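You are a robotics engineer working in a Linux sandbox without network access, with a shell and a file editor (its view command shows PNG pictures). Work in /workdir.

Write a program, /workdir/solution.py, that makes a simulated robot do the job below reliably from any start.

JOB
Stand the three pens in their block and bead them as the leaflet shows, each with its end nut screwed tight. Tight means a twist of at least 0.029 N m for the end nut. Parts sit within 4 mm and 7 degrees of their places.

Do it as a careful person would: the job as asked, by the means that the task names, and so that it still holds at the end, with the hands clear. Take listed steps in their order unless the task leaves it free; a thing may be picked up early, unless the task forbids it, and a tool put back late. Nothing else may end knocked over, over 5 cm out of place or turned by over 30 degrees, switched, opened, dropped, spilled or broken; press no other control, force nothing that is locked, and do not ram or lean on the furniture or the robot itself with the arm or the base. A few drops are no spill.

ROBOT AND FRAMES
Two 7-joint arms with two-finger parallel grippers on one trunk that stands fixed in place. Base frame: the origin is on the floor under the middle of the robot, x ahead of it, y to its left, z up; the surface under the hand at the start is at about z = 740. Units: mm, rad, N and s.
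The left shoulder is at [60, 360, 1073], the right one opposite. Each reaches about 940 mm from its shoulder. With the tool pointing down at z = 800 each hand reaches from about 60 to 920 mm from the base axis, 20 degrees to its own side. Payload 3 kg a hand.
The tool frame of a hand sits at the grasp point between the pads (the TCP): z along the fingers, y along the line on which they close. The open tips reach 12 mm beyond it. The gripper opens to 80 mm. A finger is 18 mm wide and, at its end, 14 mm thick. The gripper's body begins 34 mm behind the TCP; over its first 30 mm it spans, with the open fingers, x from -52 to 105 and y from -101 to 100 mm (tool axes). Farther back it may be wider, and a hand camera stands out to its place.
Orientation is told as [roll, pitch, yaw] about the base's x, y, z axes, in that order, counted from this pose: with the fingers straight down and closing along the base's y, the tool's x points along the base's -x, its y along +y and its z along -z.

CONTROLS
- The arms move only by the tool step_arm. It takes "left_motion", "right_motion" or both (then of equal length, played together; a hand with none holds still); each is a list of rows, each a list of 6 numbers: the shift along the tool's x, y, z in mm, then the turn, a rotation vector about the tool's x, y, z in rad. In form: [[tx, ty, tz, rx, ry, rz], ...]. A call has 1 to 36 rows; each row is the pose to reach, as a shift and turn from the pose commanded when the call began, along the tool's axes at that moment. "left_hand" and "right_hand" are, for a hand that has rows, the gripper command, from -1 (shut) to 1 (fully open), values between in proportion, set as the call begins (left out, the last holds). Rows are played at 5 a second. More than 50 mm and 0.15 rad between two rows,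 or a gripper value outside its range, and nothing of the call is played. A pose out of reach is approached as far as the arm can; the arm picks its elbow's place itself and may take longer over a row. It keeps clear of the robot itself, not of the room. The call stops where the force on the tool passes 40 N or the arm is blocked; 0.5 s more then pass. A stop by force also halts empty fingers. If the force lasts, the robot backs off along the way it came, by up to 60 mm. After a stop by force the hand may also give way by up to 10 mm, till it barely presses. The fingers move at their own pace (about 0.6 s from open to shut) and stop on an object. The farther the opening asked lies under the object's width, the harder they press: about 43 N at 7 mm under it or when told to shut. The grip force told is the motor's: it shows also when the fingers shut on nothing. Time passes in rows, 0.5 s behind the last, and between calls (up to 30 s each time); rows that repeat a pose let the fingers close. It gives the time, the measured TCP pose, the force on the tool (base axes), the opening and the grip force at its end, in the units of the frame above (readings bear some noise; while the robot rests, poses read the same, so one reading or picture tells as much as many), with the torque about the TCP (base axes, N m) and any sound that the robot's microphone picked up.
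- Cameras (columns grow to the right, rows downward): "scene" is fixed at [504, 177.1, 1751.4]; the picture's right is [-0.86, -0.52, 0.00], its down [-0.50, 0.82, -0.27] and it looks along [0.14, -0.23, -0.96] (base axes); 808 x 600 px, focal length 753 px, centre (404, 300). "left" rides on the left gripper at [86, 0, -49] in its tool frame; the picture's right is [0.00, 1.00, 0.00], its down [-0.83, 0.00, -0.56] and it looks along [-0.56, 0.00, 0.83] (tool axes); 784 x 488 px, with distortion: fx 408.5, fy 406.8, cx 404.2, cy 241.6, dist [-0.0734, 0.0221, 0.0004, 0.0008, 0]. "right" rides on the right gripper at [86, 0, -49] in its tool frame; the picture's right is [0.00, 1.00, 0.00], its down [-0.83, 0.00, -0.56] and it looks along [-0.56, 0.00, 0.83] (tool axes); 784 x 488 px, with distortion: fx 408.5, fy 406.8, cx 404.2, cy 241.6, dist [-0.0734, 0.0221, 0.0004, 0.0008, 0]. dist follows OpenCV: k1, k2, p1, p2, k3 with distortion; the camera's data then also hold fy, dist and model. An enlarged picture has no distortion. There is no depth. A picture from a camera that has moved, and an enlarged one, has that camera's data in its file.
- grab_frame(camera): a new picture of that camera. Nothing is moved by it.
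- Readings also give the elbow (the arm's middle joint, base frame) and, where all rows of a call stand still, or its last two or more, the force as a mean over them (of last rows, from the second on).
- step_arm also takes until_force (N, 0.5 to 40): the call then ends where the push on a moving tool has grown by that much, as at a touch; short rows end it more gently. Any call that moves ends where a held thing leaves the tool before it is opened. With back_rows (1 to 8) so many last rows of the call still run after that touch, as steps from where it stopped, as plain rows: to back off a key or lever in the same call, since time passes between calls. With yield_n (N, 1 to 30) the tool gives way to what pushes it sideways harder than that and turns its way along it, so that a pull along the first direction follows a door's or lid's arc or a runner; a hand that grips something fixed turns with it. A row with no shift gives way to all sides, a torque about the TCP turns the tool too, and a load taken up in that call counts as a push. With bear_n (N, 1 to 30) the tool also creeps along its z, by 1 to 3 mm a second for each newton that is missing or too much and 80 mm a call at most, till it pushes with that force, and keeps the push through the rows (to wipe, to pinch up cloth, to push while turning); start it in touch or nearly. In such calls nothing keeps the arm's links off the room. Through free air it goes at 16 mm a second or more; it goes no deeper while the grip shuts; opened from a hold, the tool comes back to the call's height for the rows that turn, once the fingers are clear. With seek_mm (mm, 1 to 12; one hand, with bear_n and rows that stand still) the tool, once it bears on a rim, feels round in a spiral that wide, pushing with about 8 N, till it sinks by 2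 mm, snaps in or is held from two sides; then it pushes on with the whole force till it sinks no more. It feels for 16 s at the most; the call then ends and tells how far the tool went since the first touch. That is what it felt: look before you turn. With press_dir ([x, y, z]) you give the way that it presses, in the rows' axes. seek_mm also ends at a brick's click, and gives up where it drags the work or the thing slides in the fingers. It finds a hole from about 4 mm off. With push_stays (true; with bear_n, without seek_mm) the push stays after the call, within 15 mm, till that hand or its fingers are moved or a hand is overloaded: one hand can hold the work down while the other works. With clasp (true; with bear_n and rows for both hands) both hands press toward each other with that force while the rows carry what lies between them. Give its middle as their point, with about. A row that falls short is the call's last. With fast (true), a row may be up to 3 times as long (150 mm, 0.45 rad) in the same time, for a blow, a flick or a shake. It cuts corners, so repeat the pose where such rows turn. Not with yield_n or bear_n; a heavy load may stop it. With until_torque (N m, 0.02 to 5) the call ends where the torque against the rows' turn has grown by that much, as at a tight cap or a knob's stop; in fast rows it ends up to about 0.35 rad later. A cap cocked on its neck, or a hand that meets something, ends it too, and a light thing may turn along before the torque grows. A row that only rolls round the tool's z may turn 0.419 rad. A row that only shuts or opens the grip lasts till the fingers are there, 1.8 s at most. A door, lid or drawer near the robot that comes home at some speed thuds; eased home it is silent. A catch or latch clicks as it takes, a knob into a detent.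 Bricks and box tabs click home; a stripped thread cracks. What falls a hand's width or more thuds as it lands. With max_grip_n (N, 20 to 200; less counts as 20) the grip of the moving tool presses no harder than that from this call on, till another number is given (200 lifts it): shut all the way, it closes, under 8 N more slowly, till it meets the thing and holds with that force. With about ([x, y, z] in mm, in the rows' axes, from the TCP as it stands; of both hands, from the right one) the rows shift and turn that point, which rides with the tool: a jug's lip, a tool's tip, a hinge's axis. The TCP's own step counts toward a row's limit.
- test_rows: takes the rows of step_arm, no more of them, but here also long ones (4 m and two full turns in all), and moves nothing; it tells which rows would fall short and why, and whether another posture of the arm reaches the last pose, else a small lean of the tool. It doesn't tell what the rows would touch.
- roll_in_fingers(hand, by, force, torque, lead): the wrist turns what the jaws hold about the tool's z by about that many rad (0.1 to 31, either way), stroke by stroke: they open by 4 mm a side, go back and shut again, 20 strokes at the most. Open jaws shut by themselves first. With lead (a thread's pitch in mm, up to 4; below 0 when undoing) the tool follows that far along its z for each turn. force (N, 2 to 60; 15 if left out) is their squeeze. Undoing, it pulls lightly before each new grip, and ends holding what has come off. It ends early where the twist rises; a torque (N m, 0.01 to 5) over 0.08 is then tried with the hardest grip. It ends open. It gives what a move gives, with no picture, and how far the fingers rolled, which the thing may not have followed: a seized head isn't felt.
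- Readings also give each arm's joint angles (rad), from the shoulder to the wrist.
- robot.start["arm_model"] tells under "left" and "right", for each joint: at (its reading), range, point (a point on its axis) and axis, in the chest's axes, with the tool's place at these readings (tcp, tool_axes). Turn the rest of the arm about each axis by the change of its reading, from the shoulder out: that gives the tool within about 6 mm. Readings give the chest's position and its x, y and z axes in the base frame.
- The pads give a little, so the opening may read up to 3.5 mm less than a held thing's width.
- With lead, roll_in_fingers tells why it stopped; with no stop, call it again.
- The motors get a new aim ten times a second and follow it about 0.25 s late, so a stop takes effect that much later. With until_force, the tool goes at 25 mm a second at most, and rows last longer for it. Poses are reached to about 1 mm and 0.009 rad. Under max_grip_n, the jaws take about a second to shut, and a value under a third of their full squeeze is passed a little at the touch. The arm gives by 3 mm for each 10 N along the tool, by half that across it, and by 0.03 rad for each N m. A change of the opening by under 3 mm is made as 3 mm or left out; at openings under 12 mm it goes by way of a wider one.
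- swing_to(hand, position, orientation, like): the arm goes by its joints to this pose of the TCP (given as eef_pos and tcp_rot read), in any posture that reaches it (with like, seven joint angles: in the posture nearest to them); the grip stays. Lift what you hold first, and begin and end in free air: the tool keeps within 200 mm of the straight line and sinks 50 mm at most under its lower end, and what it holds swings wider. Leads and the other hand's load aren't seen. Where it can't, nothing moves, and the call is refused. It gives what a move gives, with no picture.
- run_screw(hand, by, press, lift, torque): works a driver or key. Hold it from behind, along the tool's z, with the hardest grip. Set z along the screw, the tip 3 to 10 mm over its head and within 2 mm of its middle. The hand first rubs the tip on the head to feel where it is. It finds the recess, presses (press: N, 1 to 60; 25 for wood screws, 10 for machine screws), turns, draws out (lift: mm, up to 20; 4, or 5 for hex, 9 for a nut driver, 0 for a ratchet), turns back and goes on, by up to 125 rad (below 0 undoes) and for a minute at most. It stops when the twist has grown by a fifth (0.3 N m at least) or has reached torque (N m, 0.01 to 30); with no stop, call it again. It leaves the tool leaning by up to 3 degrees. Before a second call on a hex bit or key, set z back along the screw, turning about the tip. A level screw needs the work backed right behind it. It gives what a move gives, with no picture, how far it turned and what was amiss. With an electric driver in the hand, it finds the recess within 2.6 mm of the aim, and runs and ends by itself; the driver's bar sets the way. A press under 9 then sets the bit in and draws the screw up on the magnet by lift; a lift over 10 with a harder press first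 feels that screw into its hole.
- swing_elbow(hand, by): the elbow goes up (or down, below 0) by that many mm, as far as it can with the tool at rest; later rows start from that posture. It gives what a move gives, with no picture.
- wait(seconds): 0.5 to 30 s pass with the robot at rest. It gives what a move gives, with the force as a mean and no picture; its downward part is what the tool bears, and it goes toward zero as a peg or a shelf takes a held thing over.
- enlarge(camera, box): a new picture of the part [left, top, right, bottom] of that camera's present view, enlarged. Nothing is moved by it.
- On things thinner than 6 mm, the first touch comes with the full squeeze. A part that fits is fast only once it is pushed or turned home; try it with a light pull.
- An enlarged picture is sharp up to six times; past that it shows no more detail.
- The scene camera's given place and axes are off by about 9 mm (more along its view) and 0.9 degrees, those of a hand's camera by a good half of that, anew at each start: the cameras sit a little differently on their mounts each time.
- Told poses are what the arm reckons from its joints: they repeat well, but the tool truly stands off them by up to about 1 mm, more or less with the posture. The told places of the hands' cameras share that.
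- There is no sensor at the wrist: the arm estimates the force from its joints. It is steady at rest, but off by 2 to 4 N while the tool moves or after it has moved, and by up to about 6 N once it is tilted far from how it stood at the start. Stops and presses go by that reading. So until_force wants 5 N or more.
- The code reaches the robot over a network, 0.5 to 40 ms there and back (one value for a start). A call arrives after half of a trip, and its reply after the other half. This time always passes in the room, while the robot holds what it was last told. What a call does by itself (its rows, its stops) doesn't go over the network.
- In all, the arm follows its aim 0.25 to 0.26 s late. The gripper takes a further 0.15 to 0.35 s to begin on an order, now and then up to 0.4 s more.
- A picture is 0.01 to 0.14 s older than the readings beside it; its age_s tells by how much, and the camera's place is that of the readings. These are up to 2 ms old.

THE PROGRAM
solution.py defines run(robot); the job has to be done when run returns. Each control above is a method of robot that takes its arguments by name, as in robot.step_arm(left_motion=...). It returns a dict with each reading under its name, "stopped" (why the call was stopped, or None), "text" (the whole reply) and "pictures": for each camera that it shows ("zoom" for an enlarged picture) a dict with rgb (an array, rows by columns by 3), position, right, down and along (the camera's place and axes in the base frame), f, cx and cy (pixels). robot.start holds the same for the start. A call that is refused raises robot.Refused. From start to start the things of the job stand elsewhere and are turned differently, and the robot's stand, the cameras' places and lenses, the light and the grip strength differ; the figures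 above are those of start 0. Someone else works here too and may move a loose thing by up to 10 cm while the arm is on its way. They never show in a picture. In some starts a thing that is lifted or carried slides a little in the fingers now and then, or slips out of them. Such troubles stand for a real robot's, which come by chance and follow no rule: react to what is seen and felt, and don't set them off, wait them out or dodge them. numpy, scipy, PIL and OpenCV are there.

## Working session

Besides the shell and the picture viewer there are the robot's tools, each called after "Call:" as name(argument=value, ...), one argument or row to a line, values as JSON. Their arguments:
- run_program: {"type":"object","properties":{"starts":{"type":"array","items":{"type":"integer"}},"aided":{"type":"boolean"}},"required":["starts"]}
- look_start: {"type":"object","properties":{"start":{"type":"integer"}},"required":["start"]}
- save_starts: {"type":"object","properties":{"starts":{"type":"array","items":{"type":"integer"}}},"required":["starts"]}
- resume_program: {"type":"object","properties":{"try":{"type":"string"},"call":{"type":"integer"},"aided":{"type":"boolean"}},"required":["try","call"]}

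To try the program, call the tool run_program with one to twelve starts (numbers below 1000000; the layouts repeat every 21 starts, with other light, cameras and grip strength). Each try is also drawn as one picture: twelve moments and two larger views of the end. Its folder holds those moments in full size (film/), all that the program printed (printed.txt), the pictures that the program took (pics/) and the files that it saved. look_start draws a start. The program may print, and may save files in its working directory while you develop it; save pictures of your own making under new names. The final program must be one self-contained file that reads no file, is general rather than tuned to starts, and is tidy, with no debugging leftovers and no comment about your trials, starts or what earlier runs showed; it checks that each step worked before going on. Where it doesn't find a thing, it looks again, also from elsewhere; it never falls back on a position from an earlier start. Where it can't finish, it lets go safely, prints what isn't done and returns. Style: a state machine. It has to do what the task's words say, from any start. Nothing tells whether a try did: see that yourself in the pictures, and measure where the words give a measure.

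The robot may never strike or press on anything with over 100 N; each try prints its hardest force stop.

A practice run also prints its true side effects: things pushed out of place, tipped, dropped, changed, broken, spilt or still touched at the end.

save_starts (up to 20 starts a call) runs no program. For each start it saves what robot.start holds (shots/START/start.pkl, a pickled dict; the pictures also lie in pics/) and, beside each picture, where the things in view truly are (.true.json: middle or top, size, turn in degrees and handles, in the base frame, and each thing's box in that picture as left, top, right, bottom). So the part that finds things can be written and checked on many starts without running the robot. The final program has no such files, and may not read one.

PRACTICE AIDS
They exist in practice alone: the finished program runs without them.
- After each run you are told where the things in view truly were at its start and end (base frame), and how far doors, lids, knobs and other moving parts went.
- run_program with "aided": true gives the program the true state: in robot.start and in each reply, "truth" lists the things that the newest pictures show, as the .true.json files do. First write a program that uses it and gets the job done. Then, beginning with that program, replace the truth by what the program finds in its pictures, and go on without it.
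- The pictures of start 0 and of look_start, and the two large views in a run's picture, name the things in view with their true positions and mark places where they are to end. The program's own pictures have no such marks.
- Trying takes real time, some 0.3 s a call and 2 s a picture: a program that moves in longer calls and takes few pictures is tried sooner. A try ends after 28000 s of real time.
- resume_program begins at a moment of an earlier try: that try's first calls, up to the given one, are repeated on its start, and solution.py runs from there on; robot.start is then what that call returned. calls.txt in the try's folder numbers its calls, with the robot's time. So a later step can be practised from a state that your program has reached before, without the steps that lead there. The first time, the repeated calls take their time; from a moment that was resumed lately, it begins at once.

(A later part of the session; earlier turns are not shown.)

```bash
cd /workdir && cat src/g_job.py
```

```text
# ----------------------------------------------------------------------------------------- the state machine

SURVEYS = ((640, 0, 10), (730, 50, 25), (560, -40, 0), (680, -20, 18))     # x, sideways shift and tilt of the hand
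CALIBRATION = ((180, 0, 290, 110), (180, 0, 290, -110), (180, 25, 240, 0), (180, -20, 250, 0), (240, 0, 250, 60),
               (120, 0, 250, -60), (70, 10, 250, 50), (20, 30, 250, -50), (-70, 10, 250, 0))    # see calibrate
WOOD_TINT = np.array([1.0, 0.0, -1.0])
AGREEMENT = {"round": 0.6, "diamond": 0.6, "barrel": 0.55, "nut": 0.48, "pen": 0.45, "block": 0.55, "stacked": 0.37}
MOST_SETBACKS, MOST_MOVES, MOST_LEEWAY = 8, 6, 9
STROKE, STROKES, STROKE_START, PITCH, TWIST = 4.8, 7, -3.35, 0.35, 0.05


class Job:
    """Each state is a method that does one step, checks it and returns the next state."""

    def __init__(self, robot):
        self.robot = robot
        self.left, self.right = self.arms = Arm(robot, "left"), Arm(robot, "right")
        self.table = Table(*self.arms)
        self.overview = []                          # the pictures of the latest survey
        self.grasp, self.purpose = None, None       # what is being fetched, and the state that it is for
        self.board_seen = 0.0                       # how well the board showed before a part was taken off it
        self.setbacks, self.misses = 0, 0

    def run(self, state):
        while state:
            try:
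                state = state()
            except (Setback, self.robot.Refused) as trouble:
                print(f"Setback in {state.__name__}: {trouble}")
                self.setbacks += 1
                state = self.recover if self.setbacks <= MOST_SETBACKS else self.finish

    # ------------------------------------------------------------------------------------------ looking

    def use(self, arm):
        """Gets the other arm out of the way."""
        self.table.other(arm).park()
        return arm

    def study(self, points, distance, margin, tilts=(0, 15, -12), azimuths=None):
        """Two close pictures of some points."""
        arm, p, R = self.table.vantage(np.atleast_2d(points).mean(axis=0), distance, tilts, azimuths)
        self.use(arm).travel(p - WIDE_BASE * R[:, 1], R)
        return arm.stereo(p, R, WIDE_BASE, points, margin)

    def fit_block(self, views):
        block = self.table.block
        turns = [turn(UP * angle) @ block.R for angle in sorted(np.arange(-0.1, 0.11, 0.025), key=abs)]
        p, R, agreement = locate(SHAPES["block"], views, block.p, turns, (12, 12, 0), [3, 3, 1, 0, 0, 0.05])
        if agreement < AGREEMENT["block"]:
            raise Setback("the block is not where it was")
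        block.p, block.R = p, R

    def measure_block(self):
        """Finds the block's exact pose and, while it is empty, which side has the label."""
        block, approach = self.table.block, self.table.approach()
        views = self.study(block.p + SHAPES["block"].corners @ block.R.T, 290, 20, (0, -12, 10), (approach + 180, approach))
        self.fit_block(views)
        if not any(pen.placed for pen in self.table.pens):
            facing = np.sign((views[0].eye - block.p) @ block.R[:, 1])
            side = block.p + cuboid(range(-40, 41, 4), (32 * facing,), range(16, 31, 2)) @ block.R.T
            labelled = np.mean([coloured(view.colours(side), "pale") for view in views]) > 0.25
            if labelled == (facing > 0):
                block.R = turn(UP * np.pi) @ block.R

    def identify_parts(self, spot, wanted, sightings):
        """Looks closely at a spot for one of some parts of a colour, and shares out all sightings among them anew."""
        try:
            views = self.study(spot, 270, 26)
        except OutOfSight:
            return
        sightings.append({})
        for kind in {part.kind for part in wanted}:
            p, R, agreement = recognise(kind, views, spot)
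            hovers = (SHAPES[kind].solids[0] @ R[2]).min() + p[2] - self.table.floor_under(p) > 9
            if agreement > AGREEMENT[kind] and has_colour(views, p, wanted[0].colour) and not hovers:
                sightings[-1][kind] = (self.find_hole(views, p, R) if kind == "round" else (p, R)) + (agreement,)
        nothing = (None, np.eye(3), 0.0)
        choices = [[sighting.get(part.kind, nothing) for part, sighting in zip(wanted, order)]
                   for order in itertools.permutations(sightings + [{}] * len(wanted), len(wanted))]
        for part, pose in zip(wanted, max(choices, key=lambda poses: sum(pose[2] for pose in poses))):
            part.p, part.R = pose[:2]

    def search(self, parts, share_of, radius):
        """Keeps those parts that still show at their places, and looks closely at the other spots for the rest."""
        table, tasks = self.table, []
        for colour in sorted({part.colour for part in parts}):
            alike = [part for part in parts if part.colour == colour]
            spots = find_spots(share_of(colour) * table.free, radius, 0.2)
            for part in table.loose(alike):
                others = [spot for spot in spots if norm(spot - part.p[:2]) > 10]
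                part.p, spots = part.p if len(others) < len(spots) else None, others
            wanted, sightings = [part for part in alike if part.p is None], []
            tasks += [(max(rank + 1 - len(wanted), 0), -spot[1], spot, wanted, sightings)
                      for rank, spot in enumerate(spots)]
        for _, _, spot, wanted, sightings in sorted(tasks, key=lambda task: task[:2]):
            known = [part.p[:2] for part in table.loose(parts)]
            if any(part.p is None for part in wanted) and all(norm(spot - place) > 14 for place in known):
                self.identify_parts(at_height(spot, TABLE + 13), wanted, sightings)
        for part in table.loose(parts):
            table.free &= norm(GRID - part.p[:2]) > 15

    def find_hole(self, views, p, R):
        """The pose of a round bead, which is looked at from other sides till its hole is in plain view."""
        for turned in (0, 90, 45):
            if max(abs(unit(view.eye - p) @ R[:, 2]) for view in views) > 0.55:
                break
            try:
                sides = azimuth_of(R[:, 2]) + turned + np.r_[0, 30, -30, 180, 150, -150]
                views = self.study(p, 230, 22, azimuths=list(sides))
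            except OutOfSight:
                continue
            p, R, _ = recognise("round", views, p)
        return p, R

    def identify_pen(self, pen, centre, azimuth):
        """Looks closely at a lying pen whose barrel is about at a place, either way round."""
        try:
            views = self.study(centre + np.outer((-105, 105), heading(azimuth)), 290, 15)
        except OutOfSight:
            return
        found = []
        for way in (azimuth, azimuth + 180):
            turns = [pointing(heading(way + off)) for off in (0, -2, 2, -4, 4, -6, 6)]
            found.append(locate(SHAPES["pen"], views, centre - 50 * heading(way), turns, (13, 13, 8), [3, 3, 4, 0.05, 0.05, 0.05]))
        p, R, agreement = max(found, key=lambda r: r[2])
        if agreement > AGREEMENT["pen"] and has_colour(views, p + 45 * R[:, 2], pen.colour):
            pen.p, pen.R = p, R

    def sight(self, pen, views, count, pieces):
        """Measures a standing pen by its topmost pieces and the hole that it leans in. Returns whether they show."""
        seat = self.table.seat(pen)
        p, R, agreement = locate(pen.shape(count, pieces), views, seat, LEANS, (7, 7, 2), [1, 1, 1, 0.015, 0.015, 0])
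        if agreement > AGREEMENT["pen"]:
            top = p + PEN_LENGTH * R[:, 2]
            pen.R = pointing(unit(top - seat - HOLE_DEPTH * UP))
            pen.p = top - PEN_LENGTH * pen.axis
        return agreement > AGREEMENT["pen"]

    def shows_on(self, pen, layer, views):
        """Whether a pen's bead or nut shows in its place."""
        part = pen.parts[layer]
        p, _, agreement = locate(SHAPES[part.kind], views, pen.point(SEATS[layer]), [pen.R], (4, 4, 3), [2, 2, 2, 0, 0, 0])
        return agreement > AGREEMENT["stacked"] and has_colour(views, p, part.colour)

    def review(self, pen):
        """Looks from the side whether a pen stands in its hole and which of its parts are on it."""
        seat, approach = self.table.seat(pen), self.table.approach()
        views = self.study(seat + np.outer((45, 165), UP), 210, 15, (-25, -12),
                           [approach + turned for turned in (180, 215, 145, 0, 35, -35)])
        believed = sum(part.placed for part in pen.parts)
        counts = sorted(range(5), key=lambda count: abs(count - believed - 0.1))
        pen.placed = has_colour(views, seat + 66 * UP, pen.colour) and any(self.sight(pen, views, n, 5) for n in counts)
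        for layer, part in enumerate(pen.parts):
            part.placed = pen.placed and self.shows_on(pen, layer, views)
        pen.tight &= pen.parts[3].placed

    def board_agreement(self, arm):
        """How well the board shows in its place."""
        return match(SHAPES["board"], [arm.look()], self.table.board.p, [self.table.board.R], (3, 3, 0), 1.0)[2]

    def in_hand(self, grasp):
        """How far the held thing seems to have slid in the tool frame, its axes there, and the agreement."""
        arm, shape = grasp.arm, grasp.shape
        p, R = grasp.place + arm.R @ grasp.bias, arm.R @ grasp.axes
        views = [arm.look(p + shape.corners @ R.T, 8)]
        spread = [2, 2, 2.6] if grasp.thing.kind == "pen" else [0.3, 0.3, 2.6]
        q, Q, agreement = locate(shape, views, p, [R], (0, 0, 7), np.r_[spread, 0.15 * np.abs(arm.R[:, 1])])
        return (q - p + (Q - R) @ shape.middle) @ arm.R, arm.R.T @ Q, agreement

    def check_hold(self, grasp):
        """Makes sure that the thing is still in the fingers, and notes where it has slid to."""
        self.check_width(grasp.arm, grasp.thing)
        if grasp.thing.kind != "block":
            slid, axes, agreement = self.in_hand(grasp)
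            if agreement < AGREEMENT[grasp.thing.kind] - 0.15:
                raise Setback(f"the {grasp.thing} does not sit well in the fingers")
            if norm(slid) > 1.0:
                grasp.offset = grasp.offset + slid
            if norm(axes[:, 2] - grasp.axes[:, 2]) > 0.04:
                grasp.offset, grasp.axes = grasp.offset + (grasp.axes - axes) @ grasp.shape.middle, axes

    def check_width(self, arm, thing):
        if not holds(arm, thing):
            raise Setback(f"the {thing} is not between the fingers")

    # ------------------------------------------------------------------------------------------- moving

    def carry(self, grasp, p, R):
        """Takes a held thing to above a pose, as low as the way allows."""
        arm, balls = grasp.arm, self.table.obstacles(grasp.thing)
        heights = [] if attitude(arm.R)[1] > 60 else [min(max(arm.p[2], p[2]) + 45, SAFE_Z), SAFE_Z]
        for course in (course for z in heights for course in arm.courses(at_height(p, z), R)):
            if passable(arm, course, balls):
                for pose in course:
                    if norm(pose[0] - arm.p) + 100 * norm(turn_between(arm.R, pose[1])) > 5:
                        arm.go(*pose)
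                return
        arm.travel(at_height(p, SAFE_Z), R)

    def lower(self, grasp, p, R):
        """Carries the held thing to a pose, lowers it till it touches and lets it go."""
        arm, thing = grasp.arm, grasp.thing
        if not arm.is_at(at_height(p, arm.p[2]), R):
            self.carry(grasp, p, R)
        arm.go(p + 14 * UP, R)
        arm.move(p, R, until_force=7, pace=3)
        thing.p, thing.R = grasp.place, arm.R @ grasp.axes
        self.let_go(arm)

    def press_board(self, arm, p, R):
        """Holds the board down with the tips of the shut fingers."""
        self.use(arm).grip(0)
        arm.travel(p + 20 * UP, R)
        if not arm.move(p - 10 * UP, R, until_force=15, pace=2):
            raise Setback("the board is not where it was")

    def put_back(self, arm):
        """Returns what a hand still carries to the place that it was taken from."""
        grasp = arm.load
        if grasp:
            arm.play(np.zeros((3, 6)))
            if holds(arm, grasp.thing):
                R = grasp.R if isinstance(grasp.thing, Part) else grasp.thing.R @ grasp.axes.T
                self.lower(grasp, grasp.thing.p - R @ grasp.offset, R)
            grasp.thing.p, arm.load = None, None

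    def put_down(self, arm):
        """Lowers what a hand carries onto whatever lies under it."""
        if arm.load:
            arm.move(at_height(arm.p, TABLE + 12), until_force=7, pace=5)

    def let_go(self, arm):
        """Opens the fingers and takes them clear of what they held."""
        opening = arm.load.opening if arm.load else min(arm.width + 14, 80)
        arm.load = None
        arm.grip(opening)
        if attitude(arm.R)[1] > 60:
            arm.move(arm.p - STANDBY * heading(attitude(arm.R)[0]), pace=20)
        elif arm.p[2] < SAFE_Z:
            arm.move(at_height(arm.p, SAFE_Z + 5), rest=1)

    # ------------------------------------------------------------------------------------------- states

    def survey(self):
        """Pictures of the whole table; after a miss, from other places."""
        x, shift, tilt = SURVEYS[self.misses % len(SURVEYS)]
        self.overview = []
        for arm in (self.right, self.left):
            self.use(arm).grip(80)
            views = []
            for y in (380, 220, 60):
                arm.travel(arm.aloft(np.array([x, arm.sign * (y + shift), 1060.0]), tool(180, tilt)), tool(180, tilt))
                views.append(arm.look())
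            arm.gains = balance(views)
            self.overview += views
        return self.find_fixtures

    def find_fixtures(self):
        """Finds the table's top, the leaflet, the block, the board and the cradle."""
        table, level = self.table, Chart(self.overview, TABLE + 4)
        top = main_hull(level.share("table") > 0.5, 14)
        table.inside = depth_in(top)
        paper = depth_in(main_hull(top & (level.share("white") > 0.5), 14))
        slope = np.dstack([GRID, TABLE + np.minimum(3 * paper, 270), np.full_like(paper, 6)])
        table.leaflet = slope[::6, ::6][(paper[::6, ::6] > 0) & (paper[::6, ::6] < 110)]
        table.free = top & (depth_in(paper == 0) > 18)
        dark, light = Chart(self.overview, TABLE + 32).share("dark wood"), level.share("light wood")
        free = table.free.copy()
        for thing, share, size in ((table.block, dark, BLOCK_SIZE), (table.board, light, BOARD_SIZE),
                                   (table.cradle, light, CRADLE_SIZE)):
            centre, azimuth, score = find_bar(share * free, *size[:2], 20)
            azimuth = azimuth_of(thing.R[:, 0]) + wrapped(2 * (azimuth - azimuth_of(thing.R[:, 0]))) / 2
            thing.p, thing.R = at_height(centre, TABLE) if score > 0.3 else None, turn(UP * np.radians(azimuth))
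            free &= ~thing.covers(GRID, size + 20)
< truncated lines 278-313 >
...d_bar(chart.share(pen.colour) * table.free, 62, 11, 12)
                pen.p = None
                if score > 0.3:
                    self.identify_pen(pen, at_height(centre, TABLE + 14), azimuth)
                if pen.p is None:
                    return self.miss(f"the {pen}")
                table.free &= distance_to_line(GRID, pen.p[:2], pen.point(PEN_LENGTH)[:2]) > 12
        return self.find_parts

    def find_parts(self):
        """Finds the beads by their colours, then the nuts and any bead in the shade as things that stand out."""
        chart, unplaced = Chart(self.overview, TABLE + 14), [part for part in self.table.parts if not part.placed]
        beads, odd = [part for part in unplaced if part.kind != "nut"], chart.seen - chart.share("table", "wood")
        self.search(beads, chart.share, 8)
        self.search([part for part in unplaced if part.kind == "nut"], lambda colour: odd, 5)
        self.search([bead for bead in beads if bead.p is None], lambda colour: odd, 8)
        missing = [f"the {part}" for part in unplaced if part.p is None]
        if missing:
            return self.miss(", ".join(missing))
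        self.misses = 0
        return self.choose

    def miss(self, what):
        print(f"Not found: {what}")
        self.misses += 1
        return self.survey if self.misses < 2 * len(SURVEYS) else self.finish

    def choose(self):
        """Picks the next step of the job."""
        table, block = self.table, self.table.block
        table.site = (block.p, block.R) if any(pen.placed for pen in table.pens) else table.choose_site()
        grasp = next(filter(None, map(table.freeing_grasp, filter(table.wedged, table.loose(table.parts)))), None)
        if grasp:
            return self.errand(grasp, self.set_down)
        awkward = [part for part in table.loose(table.parts) if not table.threading_grasp(part, table.site)]
        grasp = self.first_to_move(awkward)
        if grasp:
            return self.errand(grasp, self.set_down)
        if table.site[0] is not block.p:
            footprint = balls_of("block", *table.site)
            in_the_way = [part for part in table.loose(table.parts) if gap_on_table(part.balls(), footprint) < 5]
            return self.errand(self.first_to_move(in_the_way or [block]), self.set_down)
        for thing in table.loose(table.pens + table.parts):
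            grasp = table.threading_grasp(thing) if isinstance(thing, Part) else next(table.grasps(thing), None)
            if grasp:
                return self.errand(grasp, self.thread if isinstance(thing, Part) else self.insert)
            grasp = self.first_to_move([part for part in table.loose(table.parts) if norm(part.p - thing.anchor) < 48])
            if grasp is None and thing.leeway < MOST_LEEWAY:
                thing.leeway += 3
                return self.choose
            return self.errand(grasp, self.set_down)
        return self.check_all if all(pen.tight for pen in table.pens) else self.hold_pen

    def first_to_move(self, things):
        """A grasp for the first of some things that can be put in a better place, or None."""
        return next(filter(None, (self.table.moving_grasp(thing) for thing in things if thing.moves < MOST_MOVES)), None)

    def errand(self, grasp, purpose):
        if grasp is None:
            raise Setback("there is no way to take hold of the next thing")
        self.grasp, self.purpose = grasp, purpose
        return self.fetch

    def fetch(self):
        """Hovers over a thing, checks that it is still there, and grips it."""
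        plan, arm, thing = self.grasp, self.grasp.arm, self.grasp.thing
        shape = SHAPES[thing.kind]
        if plan.hold_down:
            self.press_board(self.table.other(arm), *plan.hold_down)
        else:
            self.use(arm)
        arm.grip(plan.opening)
        arm.travel(plan.p + (150 if thing.kind == "block" else HOVER) * UP, plan.R)
        p, thing.p = thing.p, None
        if in_sight(p + thing.R @ shape.middle, arm.p, arm.R, self.table.obstacles()):
            views = [arm.look(p + shape.corners @ thing.R.T, 8)]
            p, _, agreement = locate(shape, views, p, [thing.R], (4, 4, 0), [2, 2, 0.3, 0, 0, 0])
            if agreement < AGREEMENT[thing.kind] - 0.05:
                raise Setback(f"the {thing} is not where it was")
        goal = p - plan.R @ plan.offset
        arm.go(goal + LIFT * UP, plan.R, rest=1)
        on_board = isinstance(thing, Part) and self.table.floor_under(p) > TABLE
        self.board_seen = self.board_agreement(arm) if on_board else 0
        hindered = arm.move(goal, plan.R, until_force=10) and arm.p[2] > goal[2] + 2.5
        if not hindered:
            arm.settle(goal)
            arm.grip(0, max_grip_n=25 if isinstance(thing, Part) else 200)
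        if hindered or not holds(arm, thing):
            thing.fumbles += 1
            arm.shunned += [(plan.p, plan.R)] * isinstance(thing, Part)
            raise Setback(f"the fingers did not get hold of the {thing}")
        thing.p, thing.moves = p, thing.moves + 1
        self.grasp = arm.load = Grasp(arm, thing, arm.p, arm.R)
        self.grasp.offset[1] = 0
        return self.lift

    def lift(self):
        """Notes how the thing sits in the fingers, lifts it and checks that it alone has come up."""
        grasp, arm, thing = self.grasp, self.grasp.arm, self.grasp.thing
        if thing.kind != "block":
            slid, _, agreement = self.in_hand(grasp)
            if agreement > AGREEMENT[thing.kind] and thing.kind == "pen":
                grasp.offset += slid
            elif agreement > AGREEMENT[thing.kind] and norm(slid) < 3:
                grasp.bias = slid
        arm.go(grasp.p + LIFT * UP, pace=4 if self.board_seen else 15, rest=1)
        thing.stuck = self.board_seen > 0.3 and self.board_agreement(arm) < 0.7 * self.board_seen
        self.use(arm)
        if thing.stuck:
            raise Setback(f"the board comes up with the {thing}")
        self.check_hold(grasp)
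        return self.purpose

    def set_down(self):
        """Sets the held bead, nut or block down in a better place and looks how it has come to lie."""
        grasp, thing = self.grasp, self.grasp.thing
        pose = self.table.setting_down(grasp)
        if pose is None:
            raise Setback(f"there is no room for the {thing}")
        self.lower(grasp, *pose)
        if thing.kind == "block":
            thing.p, thing.R = at_height(thing.p, TABLE), turn(UP * np.radians(azimuth_of(thing.R[:, 0])))
            self.measure_block()
        else:
            spot, thing.p = thing.p, None
            self.identify_parts(spot, [thing], [])
        return self.survey if thing.p is None else self.choose

    def insert(self):
        """Turns the held pen upright and stands it in its hole; where the tip meets the block, it tries beside."""
        grasp, arm, pen, table = self.grasp, self.grasp.arm, self.grasp.thing, self.table
        approach, back = table.approach(), -60 * heading(table.approach())
        p, R = grasp.pose(table.seat(pen) + (HOLE_DEPTH + 20) * UP + back, approach)
        arm.travel(p - NARROW_BASE * R[:, 1], R)
        self.fit_block(arm.stereo(p, R, NARROW_BASE, table.block.p + SHAPES["block"].corners @ table.block.R.T))
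        mouth = table.seat(pen) + HOLE_DEPTH * UP
        arm.go(*grasp.pose(mouth + 20 * UP + back, approach))
        for shift in (0, 0, 5, -5):
            self.check_hold(grasp)
            arm.go(*grasp.pose(mouth + 20 * UP, approach))
            p, R = grasp.pose(mouth + 4 * UP + shift * heading(approach), approach)
            arm.go(p, R)
            arm.settle(p)
            if arm.move(p - (4 + INSERT_DEPTH) * UP, R, until_force=7, pace=4) and grasp.place[2] < mouth[2] - 6:
                if arm.move(p - (4 + INSERT_DEPTH) * UP, R, until_force=6, pace=3):     # the barrel rests on the rim
                    arm.play(np.zeros((3, 6)), bear_n=9, seek_mm=2, press_dir=(-UP @ arm.R).tolist())
            if mouth[2] - grasp.place[2] > INSERT_DEPTH - 6:
                break
            arm.go(at_height(arm.p, p[2] + 16), pace=8, rest=1)
        else:
            raise Setback(f"the {pen} does not go into its hole")
        pen.p = None
        self.let_go(arm)
        views = arm.stereo(at_height(arm.p, mouth[2] + 66), arm.R, NARROW_BASE, None)
        self.fit_block(views)
        pen.placed = has_colour(views, table.seat(pen) + 63 * UP, pen.colour) and self.sight(pen, views, 0, 2)
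        if not pen.placed:
            raise Setback(f"the {pen} does not stand in its hole")
        print(f"The {pen} stands.")
        return self.choose

    def thread(self):
        """Takes the held bead or nut over its pen's rod, lowers it along the rod and lets it go."""
        grasp, arm, part = self.grasp, self.grasp.arm, self.grasp.thing
        pen, layer, half = part.pen, part.layer, HALF_HEIGHT[part.kind]
        for attempt in range(3):
            azimuth = self.table.threading_azimuth(grasp)
            if azimuth is None or abs(grasp.upright_tilt) > 45:
                return self.set_down
            p, R = grasp.viewing_pose(self.table.seat(pen), azimuth)
            self.carry(grasp, p - NARROW_BASE * R[:, 1], R)
            span = self.table.seat(pen) + np.outer((SEATS[layer] - 30, PEN_LENGTH), UP)
            if not self.sight(pen, arm.stereo(p, R, NARROW_BASE, span, 14), layer, 2):
                raise Setback(f"the rod of the {pen} is not where it was")
            self.check_hold(grasp)
            arm.go(*grasp.pose(pen.point(PEN_LENGTH + half + 14), azimuth))
            p, R = grasp.pose(pen.point(PEN_LENGTH + half + 3), azimuth)
            arm.go(p, R)
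            arm.settle(p)
            end, _ = grasp.pose(pen.point(part.release), azimuth)
            stopped = arm.move(end, R, until_force=7, pace=1.5 if part.kind == "nut" else 4)
            if not stopped or grasp.place[2] - pen.point(PEN_LENGTH)[2] < (7 if part.kind == "nut" else -5):
                break
            lowest = arm.p
            arm.go(lowest + 12 * UP, rest=1)
            if layer and not self.shows_on(pen, layer - 1, [arm.look(pen.point(SEATS[layer - 1]), 22)]):
                arm.go(lowest + UP, pace=3)         # the pen came along, so the part is on its rod after all
                break
            arm.go(p + 15 * UP)
        else:
            raise Setback(f"the {part} does not go onto the rod")
        part.p = None
        self.let_go(arm)
        part.placed = self.shows_on(pen, layer, [arm.look(pen.point(SEATS[layer]), 22)])
        if not part.placed:
            raise Setback(f"the {part} does not show on the {pen}")
        print(f"The {part} is on the {pen}.")
        return self.choose

    def hold_pen(self):
        """The left hand grips a pen's barrel from the side and sets it upright."""
        pen, left = self.table.next_to_tighten(), self.left
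        p, R = self.table.holding_pose(pen)
        standby = p - STANDBY * R[:, 2] + 25 * UP
        if attitude(left.R)[1] < 60:
            self.use(left).travel(standby - 30 * R[:, 1], R)
        left.grip(30)
        if not self.sight(pen, left.stereo(standby, R, 30, self.table.seat(pen) + np.outer((40, 160), UP)), 4, 5):
            raise Setback(f"the {pen} is not where it was")
        lean, pivot = pointing(pen.axis), pen.point(HOLE_DEPTH - 10)
        upright = pivot + p - self.table.seat(pen) - (HOLE_DEPTH - 10) * UP
        leaning = pivot + lean @ (upright - pivot)
        left.go(leaning - 40 * R[:, 2], lean @ R)
        left.go(leaning, lean @ R, pace=10)
        left.settle(leaning)
        left.grip(0, max_grip_n=25)
        self.check_width(left, pen)
        left.go(upright, R, pace=1, rest=1)
        return self.tighten

    def tighten(self):
        """The right hand runs the nut down in long strokes, then turns it till the twist is reached."""
        pen, right = self.table.next_to_tighten(), self.right
        nut = self.table.seat(pen) + SEATS[3] * UP
        R = tool(azimuth_of(nut - right.shoulder))
        p = nut + 46 * UP + 25 * R[:, 1]
        right.grip(22)
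        right.travel(p + NARROW_BASE * R[:, 1], R)
        nut, _, agreement = locate(SHAPES["nut"], right.stereo(p, R, -NARROW_BASE, nut, 20), nut, [np.eye(3)],
                                   (7, 7, 3), [2, 2, 1.5, 0, 0, 0])
        if agreement < AGREEMENT["nut"] - 0.05:
            raise Setback(f"the nut does not show on the {pen}")
        right.go(nut + 40 * UP, R)
        right.roll(STROKE_START - right.joints[6])
        level = tool(attitude(right.R)[0])
        right.go(nut + 6.5 * UP, level, pace=10)
        right.settle(nut + 6.5 * UP)
        for stroke in range(STROKES):
            right.grip(0, max_grip_n=20)
            self.check_width(right, pen.parts[3])
            if stroke == 0:
                right.play([[0, 0, 1, 0, 0, 0]])
            right.roll(STROKE)
            right.grip(22)
            right.roll(-STROKE if stroke < STROKES - 1 else -STROKE / 2)
        for _ in range(8):
            reply = right.read(self.robot.roll_in_fingers(hand="right", by=6.3, force=15, torque=TWIST, lead=PITCH))
            if "twist" in (reply["stopped"] or "") and reply["fingers rolled"] < 0.5:
                break
        else:
            raise Setback(f"the nut on the {pen} does not get tight")
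        pen.tight = True
        print(f"The nut on the {pen} is tight.")
        right.go(at_height(right.p, SWING_Z - 20))
        self.let_go(self.left)
        return self.choose

    def check_all(self):
        """Looks at each pen once more."""
        for pen in self.table.pens:
            self.review(pen)
        if not all(part.placed for part in self.table.parts):
            raise Setback("not all of the parts show on the pens")
        return self.finish

    def recover(self):
        """Frees the hands and has the table surveyed again."""
        for arm in (self.right, self.left):
            self.put_back(arm)
            self.let_go(arm)
            arm.park()
        return self.survey

    def finish(self):
        """Takes the hands clear and tells what is not done."""
        steps = (self.put_back, self.put_down, self.let_go, Arm.park)
        for arm, step in itertools.product((self.right, self.left), steps):
            try:
                step(arm)
            except (Setback, self.robot.Refused) as trouble:
                print(f"While leaving: {trouble}")
        undone = []
        for pen in self.table.pens:
            lacking = ", ".join(str(part) for part in pen.parts if not part.placed)
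            if not pen.placed or lacking or not pen.tight:
                fault = "does not stand" if not pen.placed else f"lacks its {lacking}" if lacking else "has a loose nut"
                undone.append(f"the {pen} {fault}")
        print("Not done: " + "; ".join(undone) if undone else "The three pens are beaded and their nuts are tight.")


def run(robot):
    job = Job(robot)
    job.run(job.survey)
```

```bash
cd /workdir && sed -n 274,318p src/g_job.py
```

```text
            centre, azimuth, score = find_bar(share * free, *size[:2], 20)
            azimuth = azimuth_of(thing.R[:, 0]) + wrapped(2 * (azimuth - azimuth_of(thing.R[:, 0]))) / 2
            thing.p, thing.R = at_height(centre, TABLE) if score > 0.3 else None, turn(UP * np.radians(azimuth))
            free &= ~thing.covers(GRID, size + 20)
        if table.block.p is None or table.board.p is None:
            return self.miss("the block or the board")
        return self.find_pens if self.left.calibrated and self.right.calibrated else self.calibrate

    def calibrate(self):
        """Finds how each camera sits on its hand, from pictures all around the block or the board."""
        for arm, thing in ((self.left, self.table.block), (self.right, self.table.board)):
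            shape, views = SHAPES[thing.kind], []
            centre = thing.p + shape.middle
            for turned, tilt, distance, shift in CALIBRATION * (not arm.calibrated):
                R = tool(azimuth_of(centre - arm.shoulder) + turned, tilt)
                p = arm.aim(centre, R, distance) + shift * R[:, 1]
                if fits(arm, p, R, 80, self.table.obstacles(), 20):
                    self.use(arm).travel(p, R)
                    views.append(arm.look())
            if views:
                share = fit(shape, views, thing.p, thing.R, [10, 10, 1.5, 0, 0, 0.1], (16, 12, 8, 5, 3, 2, 1.4, 1, 1),
                            WOOD_TINT, calibrate=True)[2]
                arm.calibrated = share > 0.66
            if not arm.calibrated:
                arm.mount = np.zeros(7)
                raise Setback(f"the pictures of the {thing} do not agree")
        return self.find_fixtures

    def find_pens(self):
        """Measures the block and the board, and finds the pens."""
        table, chart = self.table, Chart(self.overview, TABLE + 14)
        board = table.board
        board.p, board.R, _ = fit(SHAPES["board"], self.overview, board.p, board.R, [5, 5, 0, 0, 0, 0.1], (8, 5, 3, 2), WOOD_TINT)
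        self.measure_block()
        table.free &= (table.inside > 10) & ~table.block.covers(GRID, BLOCK_SIZE + 10)
        for pen in table.pens:
            if pen.moves:
                self.review(pen)
            if not pen.placed:
                centre, azimuth, score = find_bar(chart.share(pen.colour) * table.free, 62, 11, 12)
                pen.p = None
                if score > 0.3:
                    self.identify_pen(pen, at_height(centre, TABLE + 14), azimuth)
                if pen.p is None:
                    return self.miss(f"the {pen}")
```

```bash
cd /workdir && cat src/f_table.py
```

```text
# ------------------------------------------------------------------------ the things and the room around them

PATTERN = {"pink": ("white round", "red diamond", "yellow round"),     # from left to right, seen from the label
           "teal": ("blue barrel", "white diamond", "green round"),
           "black": ("orange round", "purple barrel", "pink diamond")}
WIDTH = {"round": 21.6, "diamond": 22.4, "barrel": 17.4, "nut": 13.0, "pen": 11.0, "block": 64.0}
OPENING = {"round": 30.0, "diamond": 31.0, "barrel": 28.0, "nut": 23.0, "pen": 27.0, "block": 80.0}
HALF_HEIGHT = {"round": 10.0, "diamond": 10.0, "barrel": 10.0, "nut": 8.0}
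GRIP_HEIGHTS = {"pen": (57.0, 49.0, 65.0), "block": (36.0,)}            # tried in turn where a grip fails
LEAST_TILT, MOST_TILT = -25.0, 45.0                 # beyond these the hand's body meets the table before the fingers
HOLD_HEIGHT, STANDBY, THREAD_DEPTH, INSERT_DEPTH = 69.0, 75.0, 24.0, 30.0
WIDE_BASE, NARROW_BASE, HOVER, LIFT = 60.0, 45.0, 55.0, 30.0
LEFTMOST = 135.0                                    # for a pen beyond this y the arms get in each other's way


def sheet_of_balls(size, z, radius):
    """Rows of x, y, z and radius that cover the top of a slab."""
    x, y = (np.linspace(radius - side / 2, side / 2 - radius, int(side / 8) + 1) for side in size[:2])
    return np.insert(cuboid(x, y, (z - radius,)), 3, radius, axis=1)


def string_of_balls(start, end, radius):
    return np.insert(cuboid((0,), (0,), np.linspace(start, end, int((end - start) / 5) + 1)), 3, radius, axis=1)


BALLS = {
    "block": sheet_of_balls(BLOCK_SIZE, 46, 3), "cradle": sheet_of_balls(CRADLE_SIZE + 6, 25, 4),
    "board": np.vstack([sheet_of_balls(BOARD_SIZE, 8, 3)] + [np.insert(PEGS + z * UP, 3, 2, axis=1) for z in (11, 15.5)]),
    "round": string_of_balls(0, 0, 11), "diamond": string_of_balls(0, 0, 11.3), "barrel": string_of_balls(-3, 3, 9),
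    "nut": string_of_balls(-3, 2, 7), "pen": np.vstack([string_of_balls(4, 78, 5.5), string_of_balls(82, 147, 1.5)]),
    "beaded pen": np.vstack([string_of_balls(40, 80, 7), string_of_balls(90, 135, 14), string_of_balls(145, 148, 7)]),
}


def balls_of(kind, p, R):
    return np.c_[BALLS[kind][:, :3] @ R.T + p, BALLS[kind][:, 3]]


def hand_boxes(opening):
    """Low and high corners, in the tool frame, of the finger tips, the fingers and the hand's body."""
    tips, fingers = opening / 2 + 15, opening / 2 + 26
    return np.array([[[-9, -tips, -6], [9, tips, 12]], [[-11, -fingers, -34], [11, fingers, -6]],
                     [[-52, -101, -100], [105, 101, -34]]])


def arm_balls(arm, p, R):
    """Balls that cover an arm with its tool in a pose."""
    hand = cuboid(range(-36, 90, 25), range(-85, 86, 17), range(-125, -49, 25))
    links = [np.linspace(*link, 9) for link in arm.links(p, R, arm.posture(p, R)[0])]
    return np.vstack([np.insert(p + hand @ R.T, 3, 22, axis=1), np.insert(np.vstack(links), 3, 55, axis=1)])


def hand_depth(R):
    """How far the hand's lowest point lies under the TCP."""
    return (hand_boxes(20) * -R[2]).max(axis=1).sum(axis=1).max()


def clearance(p, R, opening, balls):
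    """The least gap between the hand and any of the balls."""
    boxes, near = hand_boxes(opening), balls[norm(balls[:, :3] - p) < 220]
    beyond = np.abs(((near[:, :3] - p) @ R)[:, None] - boxes.mean(axis=1)) - np.ptp(boxes, axis=1) / 2
    return (norm(np.maximum(beyond, 0)) + np.minimum(beyond.max(axis=-1), 0) - near[:, 3:]).min(initial=50.0)


def reachable(arm, p, R, balls):
    """Whether the arm has an easy posture for a pose, with its links clear of the table and of the balls."""
    posture, strain = arm.posture(p, R)
    if strain > 6 or posture[12] < TABLE + 70:
        return False
    if any(norm(p[:2] - q[:2]) < 25 and norm(turn_between(R, Q)) < 0.3 for q, Q in arm.shunned):
        return False
    return all((distance_to_line(balls[:, :3], start, end) - balls[:, 3]).min(initial=np.inf) > 64
               for start, end in arm.links(p, R, posture))


def fits(arm, p, R, opening, balls, margin):
    return clearance(p, R, opening, balls) > margin and reachable(arm, p, R, balls)


def passable(arm, course, balls):
    """Whether a hand with something in it can go straight from each pose of a course to the next."""
    return all(fits(arm, p + share * (q - p), R @ turn(share * turn_between(R, Q)), 40, balls, 15)
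               for (p, R), (q, Q) in zip(course, course[1:]) for share in np.linspace(0, 1, int(norm(q - p) / 30) + 4))


def in_sight(target, p, R, balls):
    """Whether the camera of a hand at a pose has a free view of a target."""
    tall = balls[(norm(balls[:, :2] - target[:2]) > 16) & (balls[:, 2] + balls[:, 3] > target[2] + 14)]
    return (distance_to_line(tall[:, :3], target, p + R @ CAMERA_PLACE) > tall[:, 3] + 8).all()


def holds(arm, thing):
    """Whether the shut fingers are as far apart as a thing is wide."""
    return -4.5 < arm.width - WIDTH[thing.kind] < 5


def gap_on_table(first, second):
    """The least gap between two sets of balls, seen from above."""
    return (norm(first[:, None, :2] - second[:, :2]) - first[:, 3:] - second[:, 3]).min(initial=np.inf)


class Thing:
    """Something on the table. Its place is None while it has to be looked for."""

    def __init__(self, colour, kind):
        self.colour, self.kind = colour, kind
        self.p, self.R = None, np.eye(3)
        self.placed, self.moves, self.fumbles = False, 0, 0
        self.stuck = False                          # whether the board came up with it
        self.leeway = 0                             # how far the fingers may nudge its neighbours to get at it
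        self.real = self                            # in a copy made for planning: the thing that it stands for

    def __str__(self):
        return f"{self.colour} {self.kind}" + " bead" * (self.kind in ("round", "diamond", "barrel"))

    @property
    def axis(self):
        return self.R[:, 2]

    @property
    def upright(self):
        return self.axis[2] > 0.99

    def point(self, height):
        return self.p + height * self.axis

    @property
    def anchor(self):
        """The point at which it is to be gripped."""
        heights = GRIP_HEIGHTS.get(self.kind, (0,))
        return self.point(heights[self.fumbles % len(heights)])

    def covers(self, point, size):
        """Whether points lie over a rectangle of a size around it."""
        if self.p is None:
            return np.zeros(point.shape[:-1], bool)
        return (np.abs((point[..., :2] - self.p[:2]) @ self.R[:2, :2]) < size[:2] / 2).all(axis=-1)

    def balls(self):
        return balls_of(self.kind, self.p, self.R)


class Part(Thing):
    """A bead or nut, which belongs at a certain height on a certain pen."""

    def __init__(self, name, pen, layer):
        super().__init__(*name.split())
        self.pen, self.layer = pen, layer
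        self.release = max(SEATS[layer] + 1.5, PEN_LENGTH - THREAD_DEPTH)

    def settled(self, p, R, standing):
        """A copy of it, for planning, as it comes to rest on the table after it is let go in a pose."""
        twin = copy.copy(self)
        twin.p = at_height(p, TABLE + (HALF_HEIGHT[self.kind] if standing else WIDTH[self.kind] / 2))
        twin.R = np.eye(3) if standing else pointing(heading(azimuth_of(R[:, 2]))) if self.kind == "nut" else R
        return twin


class Pen(Thing):
    def __init__(self, colour, slot):
        super().__init__(colour, "pen")
        self.slot, self.tight = slot, False
        self.parts = [Part(name, self, layer) for layer, name in enumerate(PATTERN[colour] + ("steel nut",))]

    def shape(self, count, pieces=5):
        """The topmost pieces of the standing pen with so many parts on it."""
        solids = [lathe([(5.5, HOLE_DEPTH + 1), (5.5, BARREL_END)])]
        solids += [SHAPES[part.kind].solids[0] + seat * UP for part, seat in zip(self.parts[:count], SEATS)]
        solids += [rod(SEATS[count] - 10)] if count < 4 else []
        return Shape(solids[-pieces:], step=0.8)


class Grasp:
    """A way to hold a thing: the tool's pose when it is taken, and the thing's pose in the tool frame."""

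    def __init__(self, arm, thing, p, R):
        self.arm, self.thing, self.p, self.R = arm, thing, p, R
        self.offset, self.axes = (thing.p - p) @ R, R.T @ thing.R
        self.opening = OPENING[thing.kind]
        self.bias = np.zeros(3)                     # how far the camera misplaces the thing in the hand
        self.hold_down = None                       # where the other hand presses on the board meanwhile

    @property
    def shape(self):
        """What the hand's camera sees of the held thing."""
        return SHAPES["collar" if self.thing.kind == "pen" else self.thing.kind]

    @property
    def place(self):
        """Where the held thing is now."""
        return self.arm.p + self.arm.R @ self.offset

    @property
    def upright_tilt(self):
        """The tool's tilt at which the thing stands upright."""
        return np.degrees(np.arctan2(self.axes[0, 2], -self.axes[2, 2]))

    @property
    def righting_tilt(self):
        """The tilt at which a bead or nut can be set on the table so that it stands, or None."""
        tilt = self.upright_tilt if self.thing.kind == "nut" else wrapped(2 * self.upright_tilt - 20) / 2 + 10
        allowed = np.clip(tilt, LEAST_TILT, MOST_TILT)
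        return allowed if abs(tilt - allowed) < 24 and abs(self.axes[1, 2]) < 0.2 else None

    def pose(self, p, azimuth):
        """The tool's pose that holds the thing upright at p."""
        R = tool(azimuth, self.upright_tilt)
        return p - R @ self.offset, R

    def viewing_pose(self, seat, azimuth):
        """The tool's pose, with the thing upright, in which the camera sees a standing pen past the fingers."""
        R = tool(azimuth, self.upright_tilt)
        return seat + PEN_LENGTH * UP - R @ (5, 0, 41), R


class Table:
    """What is known about the table and the things on it, and plans for handling them."""

    def __init__(self, left, right):
        self.left, self.right = left, right
        self.block, self.board, self.cradle = Thing("pen", "block"), Thing("bead", "board"), Thing("pen", "cradle")
        self.pens = [Pen(colour, slot) for slot, colour in enumerate(PATTERN, -1)]
        self.parts = [pen.parts[layer] for layer in range(4) for pen in self.pens]
        self.inside = np.zeros(GRID.shape[:2])      # distance from the table's edge
        self.free = self.inside > 0                 # where nothing has been found yet
        self.leaflet = np.zeros((0, 4))
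        self.site = None                            # the block's pose for the work

    def loose(self, things):
        return [thing for thing in things if not thing.placed and thing.p is not None]

    def seat(self, pen, site=None):
        """Where a pen's tip stands in the block."""
        p, R = site or (self.block.p, self.block.R)
        return p + pen.slot * HOLE_PITCH * R[:, 0] + PEN_SEAT * UP

    def approach(self, site=None):
        """The azimuth square to the block that leads away from the robot."""
        across = (site or (self.block.p, self.block.R))[1][:, 1]
        return azimuth_of(across * np.sign(across[0]))

    def obstacles(self, *skipped, site=None, leeway=0):
        """Balls for all that is on the table; with a site, as it will be once the pens stand in the block there."""
        things = self.loose([self.board, self.cradle] + self.parts + self.pens + [self.block] * (site is None))
        balls = [self.leaflet] + [thing.balls() - [0, 0, 0, leeway * (thing.kind not in ("block", "pen"))]
                                  for thing in things if thing not in skipped]
        balls += [balls_of("block", *site)] if site and self.block not in skipped else []
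        balls += [balls_of("beaded pen", self.seat(pen, site), np.eye(3)) for pen in self.pens
                  if (site or pen.placed) and pen not in skipped]
        return np.vstack(balls)

    def floor_under(self, point):
        raised = self.board.covers(point, BOARD_SIZE + 2) or self.cradle.covers(point, CRADLE_SIZE)
        return TABLE + BOARD_SIZE[2] * bool(raised and point[2] > TABLE + 12.5)

    def other(self, arm):
        return self.right if arm is self.left else self.left

    def arms_for(self, point):
        return (self.left, self.right) if point[1] > 0 else (self.right, self.left)

    def vantage(self, target, distance, tilts, azimuths=None):
        """An arm and a pose from which it sees a target, freely if that can be, with room to step to both sides."""
        balls = self.obstacles()
        for freely, arm in itertools.product((True, False), self.arms_for(target)):
            easiest = azimuth_of(target - arm.shoulder) + 180
            for azimuth, tilt in itertools.product(azimuths or easiest + np.r_[0, -40, 40, -80, 80, -130, 130, 180], tilts):
                R = tool(azimuth, tilt)
                p = arm.aim(target, R, distance)
                if all((in_sight(target, side, R, balls) or not freely) and fits(arm, side, R, 80, balls, 12)
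                       for side in (p - WIDE_BASE * R[:, 1], p + WIDE_BASE * R[:, 1])):
                    return arm, p, R
        raise OutOfSight(f"no arm can look at {np.round(target)}")

    def ways(self, thing):
        """Azimuths and tilts in which a thing can be gripped, each with a cost."""
        if thing.kind == "block":
            return [(azimuth_of(thing.R[:, 0]) + turned, 0, 0) for turned in (0, 180)]
        if thing.kind == "pen":
            slope = np.degrees(np.arcsin(thing.axis[2]))
            return [(azimuth_of(thing.axis), slope + tilt, abs(tilt + 12) / 10) for tilt in (-12, -6, 0, 5)]
        if thing.upright:
            return [(azimuth, tilt, abs(tilt) / 8) for azimuth in range(0, 360, 15) for tilt in (0, 12, -12, 24, -24, 34)]
        ways, tipped = [], np.degrees(np.arccos(thing.axis[2]))
        for tilt in range(int(LEAST_TILT), int(MOST_TILT) + 1, 5):
            leans = [(0, tipped), (180, -tipped)] + [(0, tipped - 180), (180, 180 - tipped)] * (thing.kind != "nut")
            for turned, lean in leans:
                left_over = abs(tilt + lean - np.clip(tilt + lean, LEAST_TILT, MOST_TILT))
                if left_over < 23:
                    ways.append((azimuth_of(thing.axis) + turned, tilt, left_over / 4 + (abs(tilt) + abs(tilt + lean)) / 60))
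        return ways + [(azimuth_of(thing.axis) + turned, tilt, 20 + abs(tilt) / 8 + 3 * (turned % 90 > 0) + (turned % 180 > 0))
                       for turned in range(0, 360, 15) for tilt in (0, 12, -12, 24, -24)]

    def grasps(self, thing, site=None):
        """The grasps that are within reach and clear of all else, the best first."""
        anchor = thing.anchor
        floor = self.floor_under(anchor)
        balls = self.obstacles(thing.real, self.cradle if thing.kind == "pen" else None, site=site, leeway=thing.leeway)
        balls = balls[balls[:, 2] + balls[:, 3] > floor + 0.5]
        found, near = [], norm(balls[:, :3] - anchor) < 25
        for azimuth, tilt, cost in self.ways(thing):
            R = tool(azimuth, tilt)
            lift = max(floor + 1.5 + hand_depth(R) - anchor[2], 0)
            p = anchor + lift * (UP - np.tan(np.radians(tilt / 2)) * heading(azimuth))
            between = near & (np.abs((balls[:, :3] - p) @ R[:, 1]) + balls[:, 3] < WIDTH[thing.kind] / 2)
            gap = clearance(p, R, OPENING[thing.kind], balls[~between])
            cost += 0 if in_sight(anchor, p + HOVER * UP, R, balls) else 6
            for rank, arm in enumerate([self.left] if thing.kind == "pen" else self.arms_for(anchor)):
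                twist = abs(wrapped(azimuth - azimuth_of(anchor - arm.shoulder) - 180))
                if gap > 0.5 and lift < 11:
                    found.append((cost + 12 / min(gap, 12) + rank / 2 + twist / 180, Grasp(arm, thing, p, R)))
        for _, grasp in sorted(found, key=lambda item: item[0]):
            if reachable(grasp.arm, grasp.p, grasp.R, balls) and reachable(grasp.arm, grasp.p + 170 * UP, grasp.R, balls):
                yield grasp

    def threading_azimuth(self, grasp, site=None):
        """An azimuth in which the held part can be taken over its pen's rod and down along it, or None."""
        part = grasp.thing
        seat, balls = self.seat(part.pen, site), self.obstacles(part.pen, site=site)
        easiest = azimuth_of(seat - grasp.arm.shoulder) + 180
        for turned in sorted(range(-165, 181, 15), key=abs):
            p, R = grasp.pose(seat + part.release * UP, easiest + turned)
            above = grasp.viewing_pose(seat, easiest + turned)[0]
            stations = [p] + [above + side * NARROW_BASE * R[:, 1] for side in (-1, 1)]
            if all(fits(grasp.arm, station, R, 40, balls, 4) for station in stations):
                return easiest + turned
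        return None

    def threading_grasp(self, part, site=None):
        """A grasp with which a part can go straight onto its pen, or None."""
        tried = set()
        for grasp in self.grasps(part, site) if part.upright else ():
            manner = (grasp.arm, round(grasp.upright_tilt))
            if manner not in tried and self.threading_azimuth(grasp, site) is not None:
                return grasp
            tried.add(manner)
        return None

    def handy(self, thing):
        """Whether a thing lies so that the next step with it can be done."""
        if thing.upright:
            return self.threading_grasp(thing, self.site) is not None
        grasp = next(self.grasps(thing), None)
        return grasp is not None and grasp.righting_tilt is not None

    def setting_down(self, grasp, site=None):
        """The tool's pose that sets a held thing down on a free and handy spot, upright if that can be; or None."""
        thing, arm, balls = grasp.thing, grasp.arm, self.obstacles(grasp.thing)
        if thing.kind == "block":
            p, R = site or self.site
            poses = [grasp.pose(p, attitude(R @ grasp.axes.T)[0] + turned) for turned in (0, 180)]
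            return next((pose for pose in poses if fits(arm, *pose, 80, balls, 1)), None)
        righted = grasp.righting_tilt is not None
        tilt = grasp.righting_tilt if righted else attitude(grasp.R)[1]
        hull = np.vstack(SHAPES[thing.kind].solids) @ grasp.axes.T + grasp.offset
        taken = np.vstack([self.obstacles(thing, site=self.site), balls])
        spots = cuboid(range(585, 820, 20), range(-440, 460, 20), (TABLE + PEN_SEAT,))
        row = [self.seat(pen, self.site) for pen in self.pens[::2]]
        spots = spots[(distance_to_line(spots, *row) > 80) & (norm(spots[:, :2] - arm.shoulder[:2]) < 740)]
        spots = spots[[self.inside[cell_of(spot)] > 42 and gap_on_table(np.r_[spot, 0][None], taken) > 38
                       for spot in spots]]
        spots = spots[np.argsort(norm(spots - grasp.p) + 0.5 * np.abs(spots[:, 0] - 660))]
        while len(spots):
            for turned in sorted(range(-150, 181, 30), key=abs):
                R = tool(attitude(grasp.R)[0] + turned, tilt)
                p = at_height(spots[0], TABLE + max(hand_depth(R) + 1.0, 0.4 - (hull @ R[2]).min()))
                twin = thing.settled(p + R @ grasp.offset, R @ grasp.axes, righted)
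                if gap_on_table(twin.balls(), balls) > 20 and fits(arm, p, R, grasp.opening, balls, 5):
                    if self.handy(twin):
                        return p, R
                    if righted:
                        break
            spots = spots[norm(spots - spots[0]) > 50]
        return None

    def moving_grasp(self, thing, site=None):
        """A grasp with which a thing can be put in a better place, or None."""
        tried = set()
        for grasp in self.grasps(thing):
            manner = (grasp.righting_tilt is not None, grasp.arm, attitude(grasp.R)[1].round())
            if not manner[0] and thing.moves and any(righting for righting, _, _ in tried):
                continue
            if (manner not in tried or thing.kind == "block") and self.setting_down(grasp, site) is not None:
                return grasp
            tried.add(manner)
        return None

    def wedged(self, part):
        """Whether a part has brought the board up with it, or is a bead that stands over a peg beside its hole."""
        beside = norm((self.board.p + PEGS @ self.board.R.T - part.p)[:, :2]).min()
        return part.stuck or (part.kind != "nut" and part.upright and 2.5 < beside < 7)

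    def freeing_grasp(self, part):
        """A grasp for a part that sticks to the board, with the other hand near by to hold the board down."""
        top, balls = TABLE + BOARD_SIZE[2], self.obstacles()
        balls, grasps = balls[balls[:, 2] + balls[:, 3] > top + 0.5], list(self.grasps(part))
        for distance, away, turned, tilt in itertools.product(range(90, 180, 10), range(0, 360, 15), (0, 15, -15),
                                                              (-24, -12, 0)):
            spot, R = at_height(part.p, top) + distance * heading(away), tool(away + turned, tilt)
            p = spot + hand_depth(R) * UP
            for helper in (self.left, self.right) * bool(self.board.covers(spot, BOARD_SIZE - 24)):
                if all(fits(helper, p + rise * UP, R, 0, balls, 2) for rise in (0, 170)):
                    taken = arm_balls(helper, p, R)
                    for grasp in (grasp for grasp in grasps if grasp.arm is not helper):
                        if all(fits(grasp.arm, grasp.p + rise * UP, grasp.R, 40, taken, 8) for rise in range(0, 261, 52)):
                            grasp.hold_down = p, R
                            return grasp
        return None

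    def next_to_tighten(self):
        return min((pen for pen in self.pens if not pen.tight), key=lambda pen: self.seat(pen)[1])

    def holding_pose(self, pen, site=None):
        """The left tool's pose for holding a standing pen by its barrel."""
        azimuth = self.approach(site)
        return self.seat(pen, site) + HOLD_HEIGHT * UP - 4 * heading(azimuth), tool(azimuth, 88)

    def suits(self, site, margin):
        """Whether all of the work can be done with the block at a site."""
        block = balls_of("block", *site)
        fixed = self.obstacles(self.block, *self.parts)
        if min(self.inside[cell_of(ball)] for ball in block[::7]) < 12 + margin or not -12 < self.approach(site) < 24:
            return False
        if gap_on_table(block[::3], fixed[::2]) < 6 + margin:
            return False
        for pen in self.pens:
            p, R = self.holding_pose(pen, site)
            top = self.seat(pen, site) + 160 * UP
            if top[1] > LEFTMOST - margin:
                return False
            beyond = top + (20 + margin) * heading(azimuth_of(top - self.right.shoulder))
            if not (fits(self.left, p, R, 40, fixed, margin) and fits(self.left, p - STANDBY * R[:, 2], R, 40, fixed, margin)
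                    and fits(self.right, beyond, LEVEL, 40, fixed, 45)):
                return False
        movable = site[0] is self.block.p or self.moving_grasp(self.block, site)
        return movable and all(any(self.grasps(pen, site)) or not any(self.grasps(pen)) for pen in self.loose(self.pens))

    def choose_site(self):
        """The suitable pose of the block that needs the least rearranging."""
        block, parts = self.block, np.array([at_height(part.p, TABLE) for part in self.loose(self.parts)])
        sites = [((block.p, block.R), 0.0, 2)]
        for x, y, azimuth in itertools.product(range(600, 740, 12), range(-190, 130, 12), (-8, 0, 8, 16, 22)):
            along = azimuth_of(block.R[:, 0]) + wrapped(2 * (azimuth + 90 - azimuth_of(block.R[:, 0]))) / 2
            sites.append(((np.array([x, y, TABLE]), turn(UP * np.radians(along))),
                          3 + np.hypot(x - 650, y - 30) / 150 + abs(azimuth - 8) / 30, 10))

        def effort(item):
            (p, R), cost, _ = item
            near = distance_to_line(parts, p - HOLE_PITCH * R[:, 0], p + HOLE_PITCH * R[:, 0])
            return cost + np.clip((90 - near) / 30, 0, 1).sum()

        for site, _, margin in sorted(sites, key=effort):
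            if self.suits(site, margin):
                return site
        raise Setback("there is no room for the block")
```

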